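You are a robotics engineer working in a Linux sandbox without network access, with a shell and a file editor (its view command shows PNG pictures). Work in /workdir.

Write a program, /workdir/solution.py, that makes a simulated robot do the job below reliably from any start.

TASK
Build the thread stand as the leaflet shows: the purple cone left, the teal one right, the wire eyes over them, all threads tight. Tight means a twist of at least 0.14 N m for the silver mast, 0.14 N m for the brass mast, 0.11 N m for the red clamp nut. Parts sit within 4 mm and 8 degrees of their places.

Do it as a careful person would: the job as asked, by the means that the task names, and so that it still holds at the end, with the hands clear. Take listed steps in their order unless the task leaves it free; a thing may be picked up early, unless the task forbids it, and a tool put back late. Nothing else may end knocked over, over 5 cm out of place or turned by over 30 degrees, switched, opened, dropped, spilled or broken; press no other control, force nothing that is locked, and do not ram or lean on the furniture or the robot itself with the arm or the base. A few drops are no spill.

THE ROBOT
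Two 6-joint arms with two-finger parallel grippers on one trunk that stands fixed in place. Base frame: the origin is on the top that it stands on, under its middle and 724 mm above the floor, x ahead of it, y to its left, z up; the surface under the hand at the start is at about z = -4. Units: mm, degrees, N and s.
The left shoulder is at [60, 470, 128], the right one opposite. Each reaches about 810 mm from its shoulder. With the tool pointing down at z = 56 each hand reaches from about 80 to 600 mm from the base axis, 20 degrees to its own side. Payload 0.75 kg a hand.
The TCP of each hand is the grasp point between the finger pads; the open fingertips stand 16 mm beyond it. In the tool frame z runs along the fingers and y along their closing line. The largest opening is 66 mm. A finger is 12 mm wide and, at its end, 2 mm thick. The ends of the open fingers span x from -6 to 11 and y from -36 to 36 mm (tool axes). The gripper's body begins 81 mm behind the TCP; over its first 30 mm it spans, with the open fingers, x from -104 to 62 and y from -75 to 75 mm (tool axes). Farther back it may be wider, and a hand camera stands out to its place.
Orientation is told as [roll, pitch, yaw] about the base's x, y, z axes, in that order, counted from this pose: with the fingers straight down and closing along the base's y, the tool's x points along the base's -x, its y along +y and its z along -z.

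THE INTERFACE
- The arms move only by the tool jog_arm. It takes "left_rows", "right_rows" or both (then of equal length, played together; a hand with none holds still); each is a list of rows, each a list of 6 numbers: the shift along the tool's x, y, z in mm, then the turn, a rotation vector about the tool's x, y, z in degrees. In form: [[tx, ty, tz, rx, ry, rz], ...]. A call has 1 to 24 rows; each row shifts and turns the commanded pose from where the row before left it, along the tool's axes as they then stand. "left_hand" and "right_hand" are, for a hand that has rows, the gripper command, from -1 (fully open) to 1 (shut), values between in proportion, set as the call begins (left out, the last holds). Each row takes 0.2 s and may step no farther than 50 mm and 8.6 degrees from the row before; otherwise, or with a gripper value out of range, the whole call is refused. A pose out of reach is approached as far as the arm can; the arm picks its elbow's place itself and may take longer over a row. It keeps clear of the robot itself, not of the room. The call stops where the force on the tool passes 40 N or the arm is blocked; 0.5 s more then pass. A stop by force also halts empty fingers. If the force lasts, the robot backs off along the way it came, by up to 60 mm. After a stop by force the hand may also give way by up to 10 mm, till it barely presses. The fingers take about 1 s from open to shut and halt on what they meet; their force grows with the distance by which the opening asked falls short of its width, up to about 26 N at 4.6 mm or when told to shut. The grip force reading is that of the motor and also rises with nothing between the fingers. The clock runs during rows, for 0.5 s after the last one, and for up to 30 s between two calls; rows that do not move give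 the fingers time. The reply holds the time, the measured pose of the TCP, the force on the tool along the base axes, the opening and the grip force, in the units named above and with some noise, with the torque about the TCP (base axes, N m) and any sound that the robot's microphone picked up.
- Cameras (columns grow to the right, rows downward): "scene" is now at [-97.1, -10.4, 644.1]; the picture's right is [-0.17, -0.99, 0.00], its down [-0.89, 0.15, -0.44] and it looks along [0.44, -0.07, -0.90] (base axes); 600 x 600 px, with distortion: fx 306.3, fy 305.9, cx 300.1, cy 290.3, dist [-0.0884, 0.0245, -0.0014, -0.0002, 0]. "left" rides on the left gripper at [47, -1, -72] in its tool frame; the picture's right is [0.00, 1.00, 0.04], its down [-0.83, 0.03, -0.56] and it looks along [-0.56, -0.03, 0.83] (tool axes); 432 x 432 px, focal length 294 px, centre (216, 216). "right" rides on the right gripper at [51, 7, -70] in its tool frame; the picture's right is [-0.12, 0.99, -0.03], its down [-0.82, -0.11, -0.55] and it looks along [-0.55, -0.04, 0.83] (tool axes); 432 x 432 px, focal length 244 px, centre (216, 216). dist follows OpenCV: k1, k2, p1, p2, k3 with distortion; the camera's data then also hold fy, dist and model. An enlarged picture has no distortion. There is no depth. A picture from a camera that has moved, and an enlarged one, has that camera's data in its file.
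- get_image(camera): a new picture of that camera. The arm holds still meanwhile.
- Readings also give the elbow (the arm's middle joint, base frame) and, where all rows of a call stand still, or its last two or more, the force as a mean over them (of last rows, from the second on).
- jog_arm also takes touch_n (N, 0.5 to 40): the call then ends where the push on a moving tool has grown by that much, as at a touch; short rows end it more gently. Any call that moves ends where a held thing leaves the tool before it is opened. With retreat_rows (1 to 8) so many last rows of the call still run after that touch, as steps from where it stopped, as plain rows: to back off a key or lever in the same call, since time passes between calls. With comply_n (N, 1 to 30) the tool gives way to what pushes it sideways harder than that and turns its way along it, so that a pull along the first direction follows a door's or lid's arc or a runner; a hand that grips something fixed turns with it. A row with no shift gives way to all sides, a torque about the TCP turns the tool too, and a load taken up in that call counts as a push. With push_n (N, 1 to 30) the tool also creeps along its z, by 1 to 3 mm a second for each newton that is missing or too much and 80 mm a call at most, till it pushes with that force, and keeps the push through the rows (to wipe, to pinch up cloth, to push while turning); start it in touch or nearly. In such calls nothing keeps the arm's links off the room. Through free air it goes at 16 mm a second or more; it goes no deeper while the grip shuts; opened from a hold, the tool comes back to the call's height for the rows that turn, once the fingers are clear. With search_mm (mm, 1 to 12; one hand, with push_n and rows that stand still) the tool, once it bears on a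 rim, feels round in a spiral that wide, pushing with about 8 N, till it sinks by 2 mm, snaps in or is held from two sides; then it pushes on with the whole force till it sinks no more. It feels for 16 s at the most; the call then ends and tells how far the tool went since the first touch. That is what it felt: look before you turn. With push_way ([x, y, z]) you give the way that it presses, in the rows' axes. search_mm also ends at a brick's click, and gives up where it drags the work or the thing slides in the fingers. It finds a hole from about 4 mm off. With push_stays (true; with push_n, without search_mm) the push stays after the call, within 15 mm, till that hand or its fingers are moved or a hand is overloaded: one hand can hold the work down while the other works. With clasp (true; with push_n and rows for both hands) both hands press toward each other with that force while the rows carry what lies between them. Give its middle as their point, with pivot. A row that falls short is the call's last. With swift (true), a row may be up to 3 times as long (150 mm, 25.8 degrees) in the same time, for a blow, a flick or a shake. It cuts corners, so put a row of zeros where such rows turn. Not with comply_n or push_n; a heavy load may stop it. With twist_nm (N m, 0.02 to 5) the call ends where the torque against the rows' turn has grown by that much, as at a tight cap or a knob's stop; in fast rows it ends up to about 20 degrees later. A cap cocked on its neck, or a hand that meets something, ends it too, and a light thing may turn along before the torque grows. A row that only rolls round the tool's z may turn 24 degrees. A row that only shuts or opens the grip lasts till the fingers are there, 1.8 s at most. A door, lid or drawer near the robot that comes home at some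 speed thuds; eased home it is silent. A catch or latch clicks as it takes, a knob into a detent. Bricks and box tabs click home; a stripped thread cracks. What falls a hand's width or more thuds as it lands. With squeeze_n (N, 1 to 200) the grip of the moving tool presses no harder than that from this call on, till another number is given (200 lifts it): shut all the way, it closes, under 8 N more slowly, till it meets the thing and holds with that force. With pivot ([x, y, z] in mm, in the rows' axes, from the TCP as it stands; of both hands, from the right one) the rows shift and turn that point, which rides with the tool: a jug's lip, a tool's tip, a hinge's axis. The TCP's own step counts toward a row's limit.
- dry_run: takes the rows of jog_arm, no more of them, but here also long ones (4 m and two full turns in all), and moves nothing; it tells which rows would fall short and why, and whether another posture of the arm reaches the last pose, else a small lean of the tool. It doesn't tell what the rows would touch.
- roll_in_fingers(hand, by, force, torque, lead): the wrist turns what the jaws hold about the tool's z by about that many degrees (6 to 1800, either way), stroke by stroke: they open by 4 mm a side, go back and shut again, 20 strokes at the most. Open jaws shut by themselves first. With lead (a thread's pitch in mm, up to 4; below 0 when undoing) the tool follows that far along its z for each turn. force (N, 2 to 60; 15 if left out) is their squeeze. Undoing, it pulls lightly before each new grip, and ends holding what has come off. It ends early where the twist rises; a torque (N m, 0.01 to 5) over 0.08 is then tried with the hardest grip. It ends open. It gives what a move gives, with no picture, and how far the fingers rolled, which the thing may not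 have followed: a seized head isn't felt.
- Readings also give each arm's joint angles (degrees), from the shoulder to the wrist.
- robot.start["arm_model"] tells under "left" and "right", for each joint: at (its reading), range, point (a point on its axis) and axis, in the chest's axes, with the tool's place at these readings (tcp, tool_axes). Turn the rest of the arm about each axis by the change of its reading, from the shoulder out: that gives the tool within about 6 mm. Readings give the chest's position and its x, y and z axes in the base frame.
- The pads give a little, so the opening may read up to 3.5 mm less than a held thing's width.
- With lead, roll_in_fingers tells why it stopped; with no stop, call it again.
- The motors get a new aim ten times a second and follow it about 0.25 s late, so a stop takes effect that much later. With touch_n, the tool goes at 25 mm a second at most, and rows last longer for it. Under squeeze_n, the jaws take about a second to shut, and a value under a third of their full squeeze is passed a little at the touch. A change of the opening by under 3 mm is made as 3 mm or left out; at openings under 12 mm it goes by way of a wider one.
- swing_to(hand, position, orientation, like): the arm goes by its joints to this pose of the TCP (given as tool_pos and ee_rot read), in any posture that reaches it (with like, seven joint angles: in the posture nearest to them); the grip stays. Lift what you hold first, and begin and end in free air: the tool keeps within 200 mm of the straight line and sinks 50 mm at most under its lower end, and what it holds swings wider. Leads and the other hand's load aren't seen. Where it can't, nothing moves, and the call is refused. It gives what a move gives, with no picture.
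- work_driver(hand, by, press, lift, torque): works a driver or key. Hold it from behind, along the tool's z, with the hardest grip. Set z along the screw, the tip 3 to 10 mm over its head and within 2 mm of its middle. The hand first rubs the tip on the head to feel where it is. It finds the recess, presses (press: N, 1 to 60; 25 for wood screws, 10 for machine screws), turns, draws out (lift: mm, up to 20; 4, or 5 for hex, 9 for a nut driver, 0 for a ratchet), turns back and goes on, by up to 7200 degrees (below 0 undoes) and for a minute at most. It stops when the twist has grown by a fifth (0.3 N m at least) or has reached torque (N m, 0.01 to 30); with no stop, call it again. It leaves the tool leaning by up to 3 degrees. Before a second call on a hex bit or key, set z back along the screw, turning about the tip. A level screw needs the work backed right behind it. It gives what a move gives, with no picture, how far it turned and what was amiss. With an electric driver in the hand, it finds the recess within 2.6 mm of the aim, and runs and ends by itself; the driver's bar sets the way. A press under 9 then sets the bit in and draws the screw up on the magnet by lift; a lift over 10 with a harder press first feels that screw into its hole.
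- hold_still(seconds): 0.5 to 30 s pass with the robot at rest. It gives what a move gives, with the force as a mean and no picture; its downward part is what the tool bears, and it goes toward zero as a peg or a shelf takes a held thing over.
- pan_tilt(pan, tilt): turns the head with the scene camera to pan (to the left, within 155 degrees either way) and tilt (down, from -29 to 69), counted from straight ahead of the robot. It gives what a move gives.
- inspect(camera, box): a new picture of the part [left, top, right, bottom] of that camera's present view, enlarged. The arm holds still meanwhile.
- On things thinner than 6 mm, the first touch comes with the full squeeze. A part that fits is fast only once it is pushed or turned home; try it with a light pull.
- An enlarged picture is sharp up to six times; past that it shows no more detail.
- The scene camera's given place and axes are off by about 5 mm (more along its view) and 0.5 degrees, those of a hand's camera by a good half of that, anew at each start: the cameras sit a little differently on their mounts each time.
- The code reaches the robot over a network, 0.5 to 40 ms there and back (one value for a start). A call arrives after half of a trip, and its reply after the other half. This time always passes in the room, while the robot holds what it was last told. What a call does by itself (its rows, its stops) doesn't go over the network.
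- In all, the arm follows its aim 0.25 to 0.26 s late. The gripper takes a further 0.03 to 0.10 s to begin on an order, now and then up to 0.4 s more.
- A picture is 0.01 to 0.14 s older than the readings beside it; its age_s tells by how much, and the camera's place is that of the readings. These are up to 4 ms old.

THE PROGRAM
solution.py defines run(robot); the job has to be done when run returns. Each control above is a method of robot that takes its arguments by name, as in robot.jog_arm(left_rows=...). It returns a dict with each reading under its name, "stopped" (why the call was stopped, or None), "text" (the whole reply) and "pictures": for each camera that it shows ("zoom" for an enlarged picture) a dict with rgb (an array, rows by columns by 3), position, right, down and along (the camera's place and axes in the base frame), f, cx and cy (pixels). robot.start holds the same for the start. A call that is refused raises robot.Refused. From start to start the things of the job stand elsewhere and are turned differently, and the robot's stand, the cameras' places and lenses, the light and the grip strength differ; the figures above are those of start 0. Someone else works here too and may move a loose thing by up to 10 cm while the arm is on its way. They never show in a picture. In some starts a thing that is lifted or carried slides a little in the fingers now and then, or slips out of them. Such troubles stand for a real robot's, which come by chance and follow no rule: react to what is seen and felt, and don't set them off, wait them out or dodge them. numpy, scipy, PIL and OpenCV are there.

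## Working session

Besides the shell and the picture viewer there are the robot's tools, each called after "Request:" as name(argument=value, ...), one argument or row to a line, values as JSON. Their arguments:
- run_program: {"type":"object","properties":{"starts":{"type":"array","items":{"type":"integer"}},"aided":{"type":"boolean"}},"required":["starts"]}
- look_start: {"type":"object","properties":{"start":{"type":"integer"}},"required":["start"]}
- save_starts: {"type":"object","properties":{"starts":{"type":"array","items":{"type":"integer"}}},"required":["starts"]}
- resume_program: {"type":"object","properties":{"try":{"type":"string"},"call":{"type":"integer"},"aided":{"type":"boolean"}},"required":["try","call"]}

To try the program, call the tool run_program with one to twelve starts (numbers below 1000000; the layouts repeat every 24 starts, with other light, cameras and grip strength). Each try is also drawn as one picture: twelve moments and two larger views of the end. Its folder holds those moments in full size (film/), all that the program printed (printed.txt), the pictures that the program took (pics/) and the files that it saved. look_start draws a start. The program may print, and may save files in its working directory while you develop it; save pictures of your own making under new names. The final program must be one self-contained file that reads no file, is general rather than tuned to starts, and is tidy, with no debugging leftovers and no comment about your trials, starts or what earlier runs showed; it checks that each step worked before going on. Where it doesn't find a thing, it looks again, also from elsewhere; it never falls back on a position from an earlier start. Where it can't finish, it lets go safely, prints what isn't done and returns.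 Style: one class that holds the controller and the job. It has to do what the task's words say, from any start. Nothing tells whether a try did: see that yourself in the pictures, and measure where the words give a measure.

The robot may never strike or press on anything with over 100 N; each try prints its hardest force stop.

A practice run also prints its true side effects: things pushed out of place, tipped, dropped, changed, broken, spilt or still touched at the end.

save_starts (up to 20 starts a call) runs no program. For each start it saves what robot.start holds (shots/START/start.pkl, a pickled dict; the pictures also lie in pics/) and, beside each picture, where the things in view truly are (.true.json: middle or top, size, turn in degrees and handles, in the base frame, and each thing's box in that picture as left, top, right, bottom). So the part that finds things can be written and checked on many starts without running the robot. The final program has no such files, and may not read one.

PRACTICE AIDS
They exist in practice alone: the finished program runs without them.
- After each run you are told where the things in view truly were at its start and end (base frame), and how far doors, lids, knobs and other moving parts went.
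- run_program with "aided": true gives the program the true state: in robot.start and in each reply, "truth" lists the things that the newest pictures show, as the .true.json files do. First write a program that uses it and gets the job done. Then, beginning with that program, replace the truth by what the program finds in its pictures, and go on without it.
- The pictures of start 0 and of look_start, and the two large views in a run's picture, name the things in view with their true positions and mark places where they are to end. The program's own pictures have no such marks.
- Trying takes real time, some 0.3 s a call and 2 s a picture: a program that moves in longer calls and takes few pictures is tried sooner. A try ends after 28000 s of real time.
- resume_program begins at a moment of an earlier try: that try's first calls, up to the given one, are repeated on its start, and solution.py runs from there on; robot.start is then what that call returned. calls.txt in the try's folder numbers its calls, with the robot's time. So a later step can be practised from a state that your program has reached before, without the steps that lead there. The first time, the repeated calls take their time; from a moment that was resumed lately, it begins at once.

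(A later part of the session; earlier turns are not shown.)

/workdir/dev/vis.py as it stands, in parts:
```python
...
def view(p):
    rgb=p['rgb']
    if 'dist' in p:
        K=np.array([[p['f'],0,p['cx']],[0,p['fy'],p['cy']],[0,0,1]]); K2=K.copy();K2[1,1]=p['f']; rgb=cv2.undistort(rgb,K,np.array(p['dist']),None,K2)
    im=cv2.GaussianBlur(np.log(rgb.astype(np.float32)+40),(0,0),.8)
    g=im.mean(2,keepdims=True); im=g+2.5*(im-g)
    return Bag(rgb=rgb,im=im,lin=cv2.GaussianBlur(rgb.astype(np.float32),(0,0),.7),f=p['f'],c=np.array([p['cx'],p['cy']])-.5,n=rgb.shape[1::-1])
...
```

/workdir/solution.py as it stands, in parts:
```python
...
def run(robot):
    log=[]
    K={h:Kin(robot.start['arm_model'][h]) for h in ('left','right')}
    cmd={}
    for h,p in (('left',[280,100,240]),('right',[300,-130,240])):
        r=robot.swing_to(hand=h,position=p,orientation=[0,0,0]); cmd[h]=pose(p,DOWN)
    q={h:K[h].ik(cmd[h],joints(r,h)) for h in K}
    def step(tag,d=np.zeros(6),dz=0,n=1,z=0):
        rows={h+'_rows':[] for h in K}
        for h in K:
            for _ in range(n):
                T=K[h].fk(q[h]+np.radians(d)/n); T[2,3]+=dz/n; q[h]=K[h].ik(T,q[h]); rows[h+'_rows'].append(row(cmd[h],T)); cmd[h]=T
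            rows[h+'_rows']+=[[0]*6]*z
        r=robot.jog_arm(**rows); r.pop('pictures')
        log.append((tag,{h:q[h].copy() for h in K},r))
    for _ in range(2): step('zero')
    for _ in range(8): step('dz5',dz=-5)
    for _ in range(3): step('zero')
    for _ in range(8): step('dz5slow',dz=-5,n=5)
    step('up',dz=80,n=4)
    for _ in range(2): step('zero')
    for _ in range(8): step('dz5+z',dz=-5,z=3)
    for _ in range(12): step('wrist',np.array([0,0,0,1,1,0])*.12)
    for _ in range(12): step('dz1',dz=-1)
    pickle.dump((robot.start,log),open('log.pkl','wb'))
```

```bash
cd /workdir; rm -f runs/008*/log.pkl
mkdir -p dev/src; cat > dev/src/a_head.py <<'EOF'
"""Builds the thread stand: masts, spindles, saucers, cones, guide bar and clamp nut.

Every part has an outline model. One Kalman filter matches the models to the edges in the
pictures of all three cameras, and so learns the places of the parts together with the errors
of the arms and the cameras. The world frame is the top of the parts board. Its unit is the
millimetre of the models; the robot is scaled to it, since the kit's true size is not known.
"""
from itertools import product
from types import SimpleNamespace as Bag

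import cv2
import numpy as np
from scipy.spatial import cKDTree
from scipy.spatial.transform import Rotation

DEG = np.pi / 180
SAME = np.eye(4)


# ---------------------------------------------------------------- rigid motions

def pose(position=(0, 0, 0), axes=np.eye(3)):
    position, axes = np.asarray(position, float), np.asarray(axes, float)
    out = np.zeros(np.broadcast_shapes(position.shape[:-1], axes.shape[:-2]) + (4, 4))
    out[..., :3, :3], out[..., :3, 3], out[..., 3, 3] = axes, position, 1
    return out


def shift(x=0, y=0, z=0):
    return pose([x, y, z])


def spin(axis, angle):
    """Turn about the x, y or z axis; the angle may be an array."""
    i, j = {"x": (1, 2), "y": (2, 0), "z": (0, 1)}[axis]
    out = np.tile(SAME, np.shape(angle) + (1, 1))
    out[..., i, i] = out[..., j, j] = np.cos(angle)
    out[..., j, i], out[..., i, j] = np.sin(angle), -np.sin(angle)
    return out


def motion(step):
    """Pose from a shift and a rotation vector."""
    step = np.asarray(step, float)
    return pose(step[..., :3], Rotation.from_rotvec(step[..., 3:]).as_matrix())


def step_of(place):
    return np.r_[place[:3, 3], Rotation.from_matrix(place[:3, :3]).as_rotvec()]


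def inv(place):
    return np.linalg.inv(place)


def carry(place, points):
    points = np.asarray(points, float)
    origin = place[..., :3, 3] if points.ndim == 1 else place[..., None, :3, 3]
    return points @ np.swapaxes(place[..., :3, :3], -1, -2) + origin


def scaled(place, factor):
    return pose(place[..., :3, 3] * factor, place[..., :3, :3])


def adjoint(place):
    """Maps a small step in the axes of a pose to a twist about the world's origin."""
    axes = place[:3, :3]
    return np.block([[axes, np.cross(place[:3, 3], axes.T).T], [np.zeros((3, 3)), axes]])


def length(vectors):
    return np.linalg.norm(vectors, axis=-1)


def unit(vectors):
    return vectors / (length(vectors)[..., None] + 1e-12)


def spread(mm, degrees):
    return np.r_[np.ones(3) * mm, np.ones(3) * degrees * DEG]


def lean(place):
    """Angle between a pose's z axis and the vertical, in degrees."""
    return np.arccos(np.clip(place[2, 2], -1, 1)) / DEG


DOWN = spin("y", np.pi)


# ---------------------------------------------------------------- solids

def lathe(profile, at=SAME):
    """Solid of revolution; the profile runs anticlockwise in (radius, height)."""
    corners = np.array(profile, float)
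    way = unit(np.diff(corners, axis=0))
    return Bag(round=True, at=at, corners=corners, normals=way[:, ::-1] * [1, -1])


def prism(polygon, low, high, at=SAME):
    """Upright solid over a convex, anticlockwise polygon."""
    corners = np.array(polygon, float)
    way = unit(np.roll(corners, -1, 0) - corners)
    return Bag(round=False, at=at, corners=corners, normals=way[:, ::-1] * [1, -1],
               low=low, high=high)


def block(half_x, half_y, low, high, at=SAME):
    return prism(np.array([(-1, -1), (1, -1), (1, 1), (-1, 1)]) * [half_x, half_y], low, high, at)


def rounded(corners):
    """Polygon from corners given as (x, y, radius)."""
    points, out = np.array(corners, float)[:, :2], []
    for i, (_, _, radius) in enumerate(corners):
        into = unit(points[i] - points[i - 1])
        bend = np.arccos(into @ unit(points[(i + 1) % len(points)] - points[i]))
        centre = points[i] + radius * (into[::-1] * [-1, 1] - into * np.tan(bend / 2))
        angles = np.arctan2(-into[0], into[1]) + np.linspace(0, bend, 5)
        out.extend(centre + radius * np.c_[np.cos(angles), np.sin(angles)])
    return out


def ring(radius, height, gap):
    angles = np.linspace(0, 2 * np.pi, max(int(2 * np.pi * radius / gap), 4), endpoint=False)
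    cos, sin = np.cos(angles), np.sin(angles)
    return np.c_[radius * cos, radius * sin, 0 * cos + height], np.c_[-sin, cos, 0 * cos]


def line(start, end, gap):
    start, way = np.asarray(start, float), np.subtract(end, start)
    count = int(length(way) / gap + 0.7)
    return start + (np.arange(count)[:, None] + 0.5) / max(count, 1) * way, \
        np.tile(unit(way), (count, 1))


def edges(solid, eye, gap):
    """Points and tangents on those rims and silhouettes of a solid that face an eye."""
    corners, normals, found = solid.corners, solid.normals, [np.zeros((2, 0, 3))]
    if solid.round:
        for i, (radius, height) in enumerate(corners[1:-1]):
            points, ways = ring(radius, height, gap)
            sight = np.c_[points[:, :2] @ eye[:2] / radius - radius, eye[2] - points[:, 2]]
            facing = (sight @ normals[i:i + 2].T).max(1) > 0
            found.append((points[facing], ways[facing]))
        for low, high, (out, up) in zip(corners, corners[1:], normals):
            if out > 0.05:
                cos = (low[0] - up / out * (eye[2] - low[1])) / (length(eye[:2]) + 1e-9)
                for side in (1, -1) if abs(cos) < 1 else ():
                    angle = np.arctan2(eye[1], eye[0]) + side * np.arccos(cos)
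                    plane = np.array([[np.cos(angle), np.sin(angle), 0], [0, 0, 1]])
                    found.append(line(low @ plane, high @ plane, gap))
    else:
        facing = ((eye[:2] - corners) * normals).sum(1) > 0
        for i, (one, two) in enumerate(zip(corners, np.roll(corners, -1, 0))):
            for height, open_to in ((solid.low, eye[2] < solid.low),
                                    (solid.high, eye[2] > solid.high)):
                if facing[i] or open_to:
                    found.append(line([*one, height], [*two, height], gap))
            if facing[i] != facing[i - 1] or facing[i] and normals[i] @ normals[i - 1] < 0.5:
                found.append(line([*one, solid.low], [*one, solid.high], gap))
    return tuple(np.vstack(column) for column in zip(*found))


def hides(solid, points, eye):
    """Tells for which of the points the solid stands in the line of sight."""
    far, way = length(eye - points)[:, None], unit(eye - points)
    corners, normals, near = solid.corners, solid.normals, 1.5
    with np.errstate(all="ignore"):
        if not solid.round:
            faces = np.vstack([np.c_[normals, np.zeros(len(normals))], [0, 0, 1], [0, 0, -1]])
            levels = np.r_[(normals * corners).sum(1), solid.high, -solid.low] - 0.1
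            rate = way @ faces.T
            hit = (levels - points @ faces.T) / rate
            return np.where(rate < 0, hit, near).max(1).clip(near) < \
                np.minimum(np.where(rate >= 0, hit, far), far).min(1)
        out, up = normals.T
        level = (normals * corners[:-1]).sum(1) - up * points[:, 2:]
        rate = -up * way[:, 2:]
        a = out ** 2 * (way[:, :2] ** 2).sum(1)[:, None] - rate ** 2
        b = out ** 2 * (way[:, :2] * points[:, :2]).sum(1)[:, None] - level * rate
        c = out ** 2 * (points[:, :2] ** 2).sum(1)[:, None] - level ** 2
        hit = (np.sqrt(b * b - a * c + 1e-9) * [[[1]], [[-1]]] - b) / a
        spot = points[:, None] + hit[..., None] * way[:, None]
        spot = np.stack([np.hypot(spot[..., 0], spot[..., 1]), spot[..., 2]], -1) - corners[:-1]
        sides = np.diff(corners, axis=0)
        share = (spot * sides).sum(-1) / (sides ** 2).sum(1)
        return ((hit > near) & (hit < far) & (abs(share - 0.5) <= 0.5)
                & (abs((spot * normals).sum(-1)) < 0.01)).any((0, 2))


def skin(solids, gap):
    """Points all over the surface of some solids."""
    cloud = []
    for solid in solids:
        corners = solid.corners
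        if solid.round:
            rims = np.vstack([corners] + [line(a, b, gap)[0] for a, b in zip(corners, corners[1:])])
            points = np.vstack([ring(radius, height, gap)[0] for radius, height in rims])
        else:
            rim = np.vstack([corners] + [line(a, b, gap)[0]
                                         for a, b in zip(corners, np.roll(corners, -1, 0))])
            top = np.array(list(product(*map(np.arange, rim.min(0), rim.max(0), (gap, gap)))))
            top = top[(((top[:, None] - corners) * solid.normals).sum(2) < 0).all(1)]
            points = np.vstack([np.c_[top, np.full(len(top), solid.high)]]
                               + [np.c_[rim, np.full(len(rim), height)]
                                  for height in np.r_[solid.low:solid.high:gap, solid.high]])
        cloud.append(carry(solid.at, points))
    return np.vstack(cloud)


# ---------------------------------------------------------------- the kit

TABLE = -11.3
BOARD = (133.0, 313.3)
PLATE, STUD_X, STUD_TOP = 13.7, 35.3, 28.0
BOSS_X, BOSS_Y, BOSS_TOP = -26.2, 57.2, 33.8
SILVER_TOP, BRASS_TOP, BAR_TOP = 101.9, 94.3, 11.6


def mast(shoulder, top):
    return [lathe([(0, 0), (11.7, 0), (11.7, 19.9), (7.5, 19.9), (7.5, shoulder),
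                   (2.8, shoulder), (2.8, top), (0, top)])]


SHAPES = {
    "board": [block(*BOARD, TABLE, -1), block(129.9, 310.2, -1.1, 0)]
    + [block(14.9, 14.9, 0, 18.7, shift(-86, y)) for y in (171.5, -171.5)]
    + [lathe([(0, 0), (3.3, 0), (3.3, 9.4), (0, 9.4)], shift(85.3, y)) for y in (152.4, -152.4)],
    "foot": [prism(rounded([(-64.2, -99.7, 18), (11.4, -99.7, 27), (63.9, -28.4, 15),
                            (63.9, 28.4, 15), (11.4, 99.7, 27), (-64.2, 99.7, 18)]), 0, PLATE),
             lathe([(2.9, PLATE), (2.9, STUD_TOP), (0, STUD_TOP)], shift(STUD_X))]
    + [lathe([(0, PLATE), (13.1, PLATE), (13.1, BOSS_TOP), (7.4, BOSS_TOP), (5.8, BOSS_TOP - 1.6),
              (5.8, PLATE)], shift(BOSS_X, y)) for y in (BOSS_Y, -BOSS_Y)],
    "silver": mast(SILVER_TOP, 115.7),
    "brass": mast(BRASS_TOP, 117.7),
    "spindle": [lathe([(0, 0), (3.9, 0), (5.7, 1.8), (5.7, 117.1), (3.9, 118.9), (0, 118.9)])],
    "saucer": [lathe([(6.3, 2), (6.3, 0), (24, 0), (27.8, 3), (28, 13.3), (26.4, 13.3), (26, 3.8),
                      (6.3, 3.8), (6.3, 2)])],
    "cone": [lathe([(6.5, 12), (11.3, 0), (22.8, 0), (22.2, 10.3), (24.2, 12.4), (17.4, 87.6),
                    (10.1, 91.7), (10.1, 101), (6.5, 101), (6.5, 12)])],
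    "bar": [block(11.3, 74.1, 0, BAR_TOP), lathe([(4, BAR_TOP), (3.4, BAR_TOP), (3.4, 0)])]
    + [lathe([(0.9, 11.3), (0.9, 52.5)], shift(0, y, 6) @ spin("y", -90 * DEG))
       for y in (BOSS_Y, -BOSS_Y)]
    + [lathe([(6.4, -0.5), (7.3, 0), (5.5, 0), (6.4, -0.5)], shift(-59.1, y, 6))
       for y in (BOSS_Y, -BOSS_Y)],
    "nut": [lathe([(0, 0), (12.7, 0), (12.7, 12.8), (11.9, 16.1), (10, 18), (0, 18)])],
}


# ---------------------------------------------------------------- the arms

UPPER_ARM, FOREARM, HAND = 305.85, 300.0, 199.7
LIMITS = np.array([(-170, 170), (-88, 77), (14, 163), (-165, 165), (12, 123), (-170, 170)]) * DEG
OPEN = 66.0


def links(joints):
    """Frames of the six joints (the last is the tool's), from the shoulder."""
    yaw, lift, elbow, roll, wrist, twist = np.moveaxis(joints, -1, 0)
    frames = [spin("z", yaw)]
    for reach, axis, angle in ((0, "y", lift), (UPPER_ARM, "y", elbow), (FOREARM, "z", roll),
                               (0, "y", wrist), (HAND, "z", twist)):
        frames.append(frames[-1] @ shift(z=reach) @ spin(axis, angle))
    return frames


def joint_axes(frames):
    return np.stack([frame[..., :3, k] for frame, k in zip(frames, (2, 1, 1, 2, 1, 2))], -2)


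def joints_for(tool):
    """Elbow-up joint angles for tool poses given from the shoulder."""
    x, y, z = np.moveaxis(tool[..., :3, 3] - HAND * tool[..., :3, 2], -1, 0)
    cos = (x * x + y * y + z * z - UPPER_ARM ** 2 - FOREARM ** 2) / (2 * UPPER_ARM * FOREARM)
    yaw, elbow = np.arctan2(y, x), np.arccos(np.clip(cos, -1, 1))
    lift = np.arctan2(np.hypot(x, y), z) \
        - np.arctan2(FOREARM * np.sin(elbow), UPPER_ARM + FOREARM * np.cos(elbow))
    rest = spin("y", -lift - elbow) @ spin("z", -yaw) @ tool
    return np.stack([yaw, lift, elbow, np.arctan2(rest[..., 1, 2], rest[..., 0, 2]),
                     np.arccos(np.clip(rest[..., 2, 2], -1, 1)),
                     np.arctan2(rest[..., 2, 1], -rest[..., 2, 0])], -1)


def weight_on(joints):
    """Rough torque of the arm's own weight on each joint, in N m."""
    frames = links(joints)
    spots, axes = np.stack([frame[..., :3, 3] for frame in frames], -2), joint_axes(frames)
    torque = 0
    for link, newtons, along in ((1, 8, 200), (2, 7.5, 180), (4, 7, 90)):
        lever = carry(frames[link], [0, 0, along])[..., None, :] - spots
        torque = torque + (np.cross(lever, [0, 0, -newtons]) * axes).sum(-1) * (np.arange(6) <= link)
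    return torque / 1000


def sag(joints):
    """How far the joints hang from their aim."""
    return weight_on(joints) * np.array([0, 0.19, 0.17, 0.4, 0.4, 0]) * DEG


def stiction(joints):
    """How far the aim has to lead before the joints follow."""
    return (np.array([0.27, 0.25, 0.25, 0.18, 0.16, 0.2]) + 0.065 * abs(weight_on(joints))) * DEG


def hand_balls(opening):
    """The fingers, the gripper and its cameras as balls (x, y, z, radius) in the tool frame."""
    balls = [(0, y, -98, 21) for y in np.linspace(-60, 60, 7)]
    balls += [(0, 0, -135, 36), (0, 0, -170, 36), (52, 0, -82, 17), (32, 0, -100, 17),
              (-45, 0, -135, 20), (-85, 0, -140, 35)]
    for z in (13, 8, 2, -5, -14, -25, -38, -54, -70):
        radius, half = np.clip(1 + 0.18 * (16 - z), 3, 14), min(6 + 0.28 * (16 - z), 24)
        across = np.linspace(radius / 2 - half, half - radius / 2, int(1.4 * half / radius) + 1)
        balls += [(x, side * (opening / 2 + radius - 1.5), z, radius)
                  for x in across for side in (1, -1)]
    return np.array(balls)


# ---------------------------------------------------------------- pictures

def camera_pose(picture):
    axes = np.c_[picture["right"], picture["down"], picture["along"]]
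    return pose(picture["position"], Rotation.from_matrix(axes).as_matrix())


def gradients(image):
    """Colour gradients; differences of hue count more than those of light."""
    image = np.log(cv2.GaussianBlur(image.astype(np.float32), (0, 0), 0.8) + 40)
    image = 2.5 * image - 1.5 * image.mean(2, keepdims=True)
    return cv2.Sobel(image, -1, 1, 0) / 4, cv2.Sobel(image, -1, 0, 1) / 4


def edge_field(view, shrink):
    """Edge directions of the shrunk picture as complex numbers of the doubled angle."""
    if shrink not in view.fields:
        dx, dy = gradients(cv2.resize(view.rgb, None, fx=1 / shrink, fy=1 / shrink,
                                      interpolation=cv2.INTER_AREA))
        slope = dx + 1j * dy
        view.fields[shrink] = (slope ** 2).sum(2) / ((abs(slope) ** 2).sum(2) + 0.01)
    return view.fields[shrink]


def pixels(view, points):
    """Pixels of points that are given in the camera's frame."""
    return view.centre + view.focal * points[..., :2] / np.maximum(points[..., 2:], 1)


def pixel_normals(points, ways):
    return unit(ways[..., :2] * points[..., 2:] - points[..., :2] * ways[..., 2:])[..., ::-1] * [-1, 1]


def values_at(image, spots):
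    """The image's values at some pixels; zero outside it."""
    x, y = np.moveaxis(np.rint(spots).astype(int), -1, 0)
    inside = (x >= 0) & (y >= 0) & (x < image.shape[1]) & (y < image.shape[0])
    found = image[y * inside, x * inside]
    found[~inside] = 0
    return found


def edge_score(view, points, ways, grain):
    """Sum over outline points (camera frame) of their agreement with the edges nearby."""
    shrink = max(1, round(grain * view.focal / max(np.median(points[..., 0, 2]), 40)))
    normals = pixel_normals(points, ways)
    field = values_at(edge_field(view, shrink), (pixels(view, points) + 0.5) / shrink - 0.5)
    return (field * (normals[..., 0] - 1j * normals[..., 1]) ** 2).real.sum(-1)


def edges_near(view, spots, normals, reach):
    """Offsets and strengths of the four best edges along each normal."""
    steps = np.arange(-reach - 1, reach + 2)
    where = (spots[:, None] + steps[:, None] * normals[:, None]).astype(np.float32)
    dx, dy, light = (cv2.remap(image, where, None, cv2.INTER_LINEAR)
                     for image in (*view.slopes, view.light))
    nx, ny = normals.T[..., None, None]
    across, along = length(dx * nx + dy * ny), length(dy * nx - dx * ny)
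    strength = np.clip((across - 0.025) / 0.08, 0, 1) * np.clip(2 - 4 * along / (across + 1e-6), 0, 1)
    before, here, after = ((across * light)[:, k:k + len(steps) - 2] for k in range(3))
    peak = (here > before) & (here >= after)
    offsets = steps[1:-1] + peak * 0.5 * (before - after) / np.minimum(before - 2 * here + after, -1e-6)
    strength = strength[:, 1:-1] * peak
    best = np.argsort(-strength, 1)[:, :4]
    return np.take_along_axis(offsets, best, 1), np.take_along_axis(strength, best, 1)
EOF
cat > dev/collect.py <<'EOF'

import pickle
def run(robot):
    r=robot.start
    for sd,sg in (('left',1),('right',-1)):
        sh=shift(60,sg*470,128)
        T=pose(r[sd+'_tool_pos'],Rotation.from_euler('xyz',r[sd+'_ee_rot'],degrees=True).as_matrix())@DOWN
        mid=T.copy(); mid[:3,3]=[230,sg*380,270]
        park=shift(230,sg*400,250)@spin('z',-sg*82*DEG)@spin('y',-30*DEG)@DOWN
        qs=joints_for(inv(sh)@np.array([T,mid,park]))
        path=np.vstack([np.linspace(qs[0],qs[1],10),np.linspace(qs[1],qs[2],15)[1:]])
        Ts=links(path)[-1]
        rows=[[float(x) for x in step_of(inv(a)@b)/spread(1,1)] for a,b in zip(Ts,Ts[1:])]
        r=robot.jog_arm(**{sd+'_rows':rows})
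    r.pop('pictures')
    out={}
    for c in ('scene','left','right'):
        g=robot.get_image(camera=c); out[c]=[g['pictures'][c]]
        if c=='scene': truth=g['truth']
    p=out['scene'][0]
    def box(X,rad):
        Y=carry(inv(camera_pose(p)),X); u=np.array([p['cx'],p['cy']])+p['f']*Y[:2]/Y[2]; h=rad*p['f']/Y[2]; u=np.clip(u,h,600-h)
        return [float(x) for x in np.r_[u-h,u+h]]
    L=[([230,-30,0],480),([230,170,20],290),([230,-240,20],290),([450,-380,130],260)]+[([x,y,20],125) for x in (110,220,340) for y in np.linspace(-420,330,7)]
    for X,rad in L: out['scene'].append(robot.inspect(camera='scene',box=box(X,rad))['pictures']['zoom'])
    for c in ('left','right'): out[c].append(robot.inspect(camera=c,box=[106,80,326,300])['pictures']['zoom'])
    pickle.dump((robot.start,r,truth,out),open('survey.pkl','wb'))
EOF
cat dev/src/a_head.py dev/collect.py > solution.py; python3 - <<'EOF'
exec(open('/workdir/dev/src/a_head.py').read())
import pickle
for s in (0,1,7):
  r=pickle.load(open(f'/workdir/shots/{s}/start.pkl','rb'))
  for sd,sg in (('left',1),('right',-1)):
    T=pose(r[sd+'_tool_pos'],Rotation.from_euler('xyz',r[sd+'_ee_rot'],degrees=True).as_matrix())@DOWN
    print((joints_for(inv(shift(60,sg*470,128))@T)/DEG+[0,-11.23,11.23,0,0,0]).round(2),r['arm_model'][sd]['at'],r['arm_model'][sd]['point'][1],r['chest position'])
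print(joints_for(inv(shift(60,470,128))@shift(230,400,250)@spin('z',-82*DEG)@spin('y',-30*DEG)@DOWN)/DEG)
print(weight_on(joints_for(inv(shift(60,470,128))@shift(280,100,220)@DOWN)),weight_on(joints_for(inv(shift(60,470,128))@shift(200,250,250)@DOWN)))
EOF
```

```text
[-5.5920e+01  4.0020e+01  3.0890e+01 -4.0000e-02  1.1045e+02 -5.5420e+01] [55.91, 40.13, 0.0, 30.73, 0.06, 110.57, 55.4] [60.0, 470.0, 0.0] [-0.0, 0.1, 128.0]
[4.992e+01 5.820e+00 7.612e+01 4.000e-02 9.940e+01 4.981e+01] [49.94, 5.91, 0.0, 75.98, 0.06, 99.5, 49.73] [60.0, -470.0, 0.0] [-0.0, 0.1, 128.0]
[ 3.300e-01 -3.810e+00  9.956e+01 -9.000e-02  8.545e+01  3.400e-01] [-0.29, -3.74, 0.0, 99.49, 0.07, 85.51, -0.39] [60.0, 470.0, 0.0] [0.2, 0.0, 127.8]
[ 4.890e+01 -4.100e+00  7.551e+01  1.000e-02  1.098e+02  4.869e+01] [48.88, -4.13, 0.0, 75.6, 0.05, 109.79, 48.64] [60.0, -470.0, 0.0] [0.2, 0.0, 127.8]
[-3.600e-01 -3.620e+00  8.917e+01  9.000e-02  9.565e+01 -3.500e-01] [0.36, -3.58, 0.0, 89.11, -0.13, 95.73, 0.32] [60.0, 470.0, 0.0] [0.0, 0.1, 128.0]
[ 1.105e+01 -1.143e+01  9.617e+01 -8.000e-02  9.640e+01  1.104e+01] [11.08, -11.43, 0.0, 96.15, -0.12, 96.44, 11.06] [60.0, -470.0, 0.0] [0.0, 0.1, 128.0]
[ 10.48090122 -27.31506969 112.88003643 -30.09937158  95.08002013
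  89.92582654]
[0.         6.02743908 3.44553662 0.         0.         0.        ] [0.         2.68050368 3.44357189 0.         0.         0.        ]
```

```bash
cd /workdir/dev; python3 - <<'EOF'
exec(open('/workdir/dev/src/a_head.py').read())
import pickle
from scipy.optimize import least_squares
D=[]
for run in ('008_start0','008_start3'):
    for s in pickle.load(open(f'k_{run}.pkl','rb'))[1]: D.append((s.h,s.r))
def res(x):
    global UPPER_ARM,FOREARM,HAND
    UPPER_ARM,FOREARM,HAND=x[:3]; o=[]
    for sd,r in D:
        sg=1 if sd=='left' else -1
        T=pose(r[sd+'_tool_pos'],Rotation.from_euler('xyz',r[sd+'_ee_rot'],degrees=True).as_matrix())@DOWN
        q=joints_for(inv(shift(60,sg*470,x[3]))@T)/DEG+[0,-x[4],x[4],0,0,0]
        o.append((q-np.array(r[sd+'_joint angles'])[[0,1,3,4,5,6]])[[1,2,4]])
    return np.ravel(o)
f=least_squares(res,[305.85,300,199.7,128,11.23]); print(f.x,f.fun.std())
EOF
sed -i 's/UPPER_ARM, FOREARM, HAND = .*/UPPER_ARM, FOREARM, HAND = 305.85, 300.0, 199.9/' src/a_head.py; cd ..; cat dev/src/a_head.py dev/collect.py > solution.py
```

```text
[305.92972714 300.03660795 199.71239362 127.77664731  11.21365388] 0.05174189796671484
```

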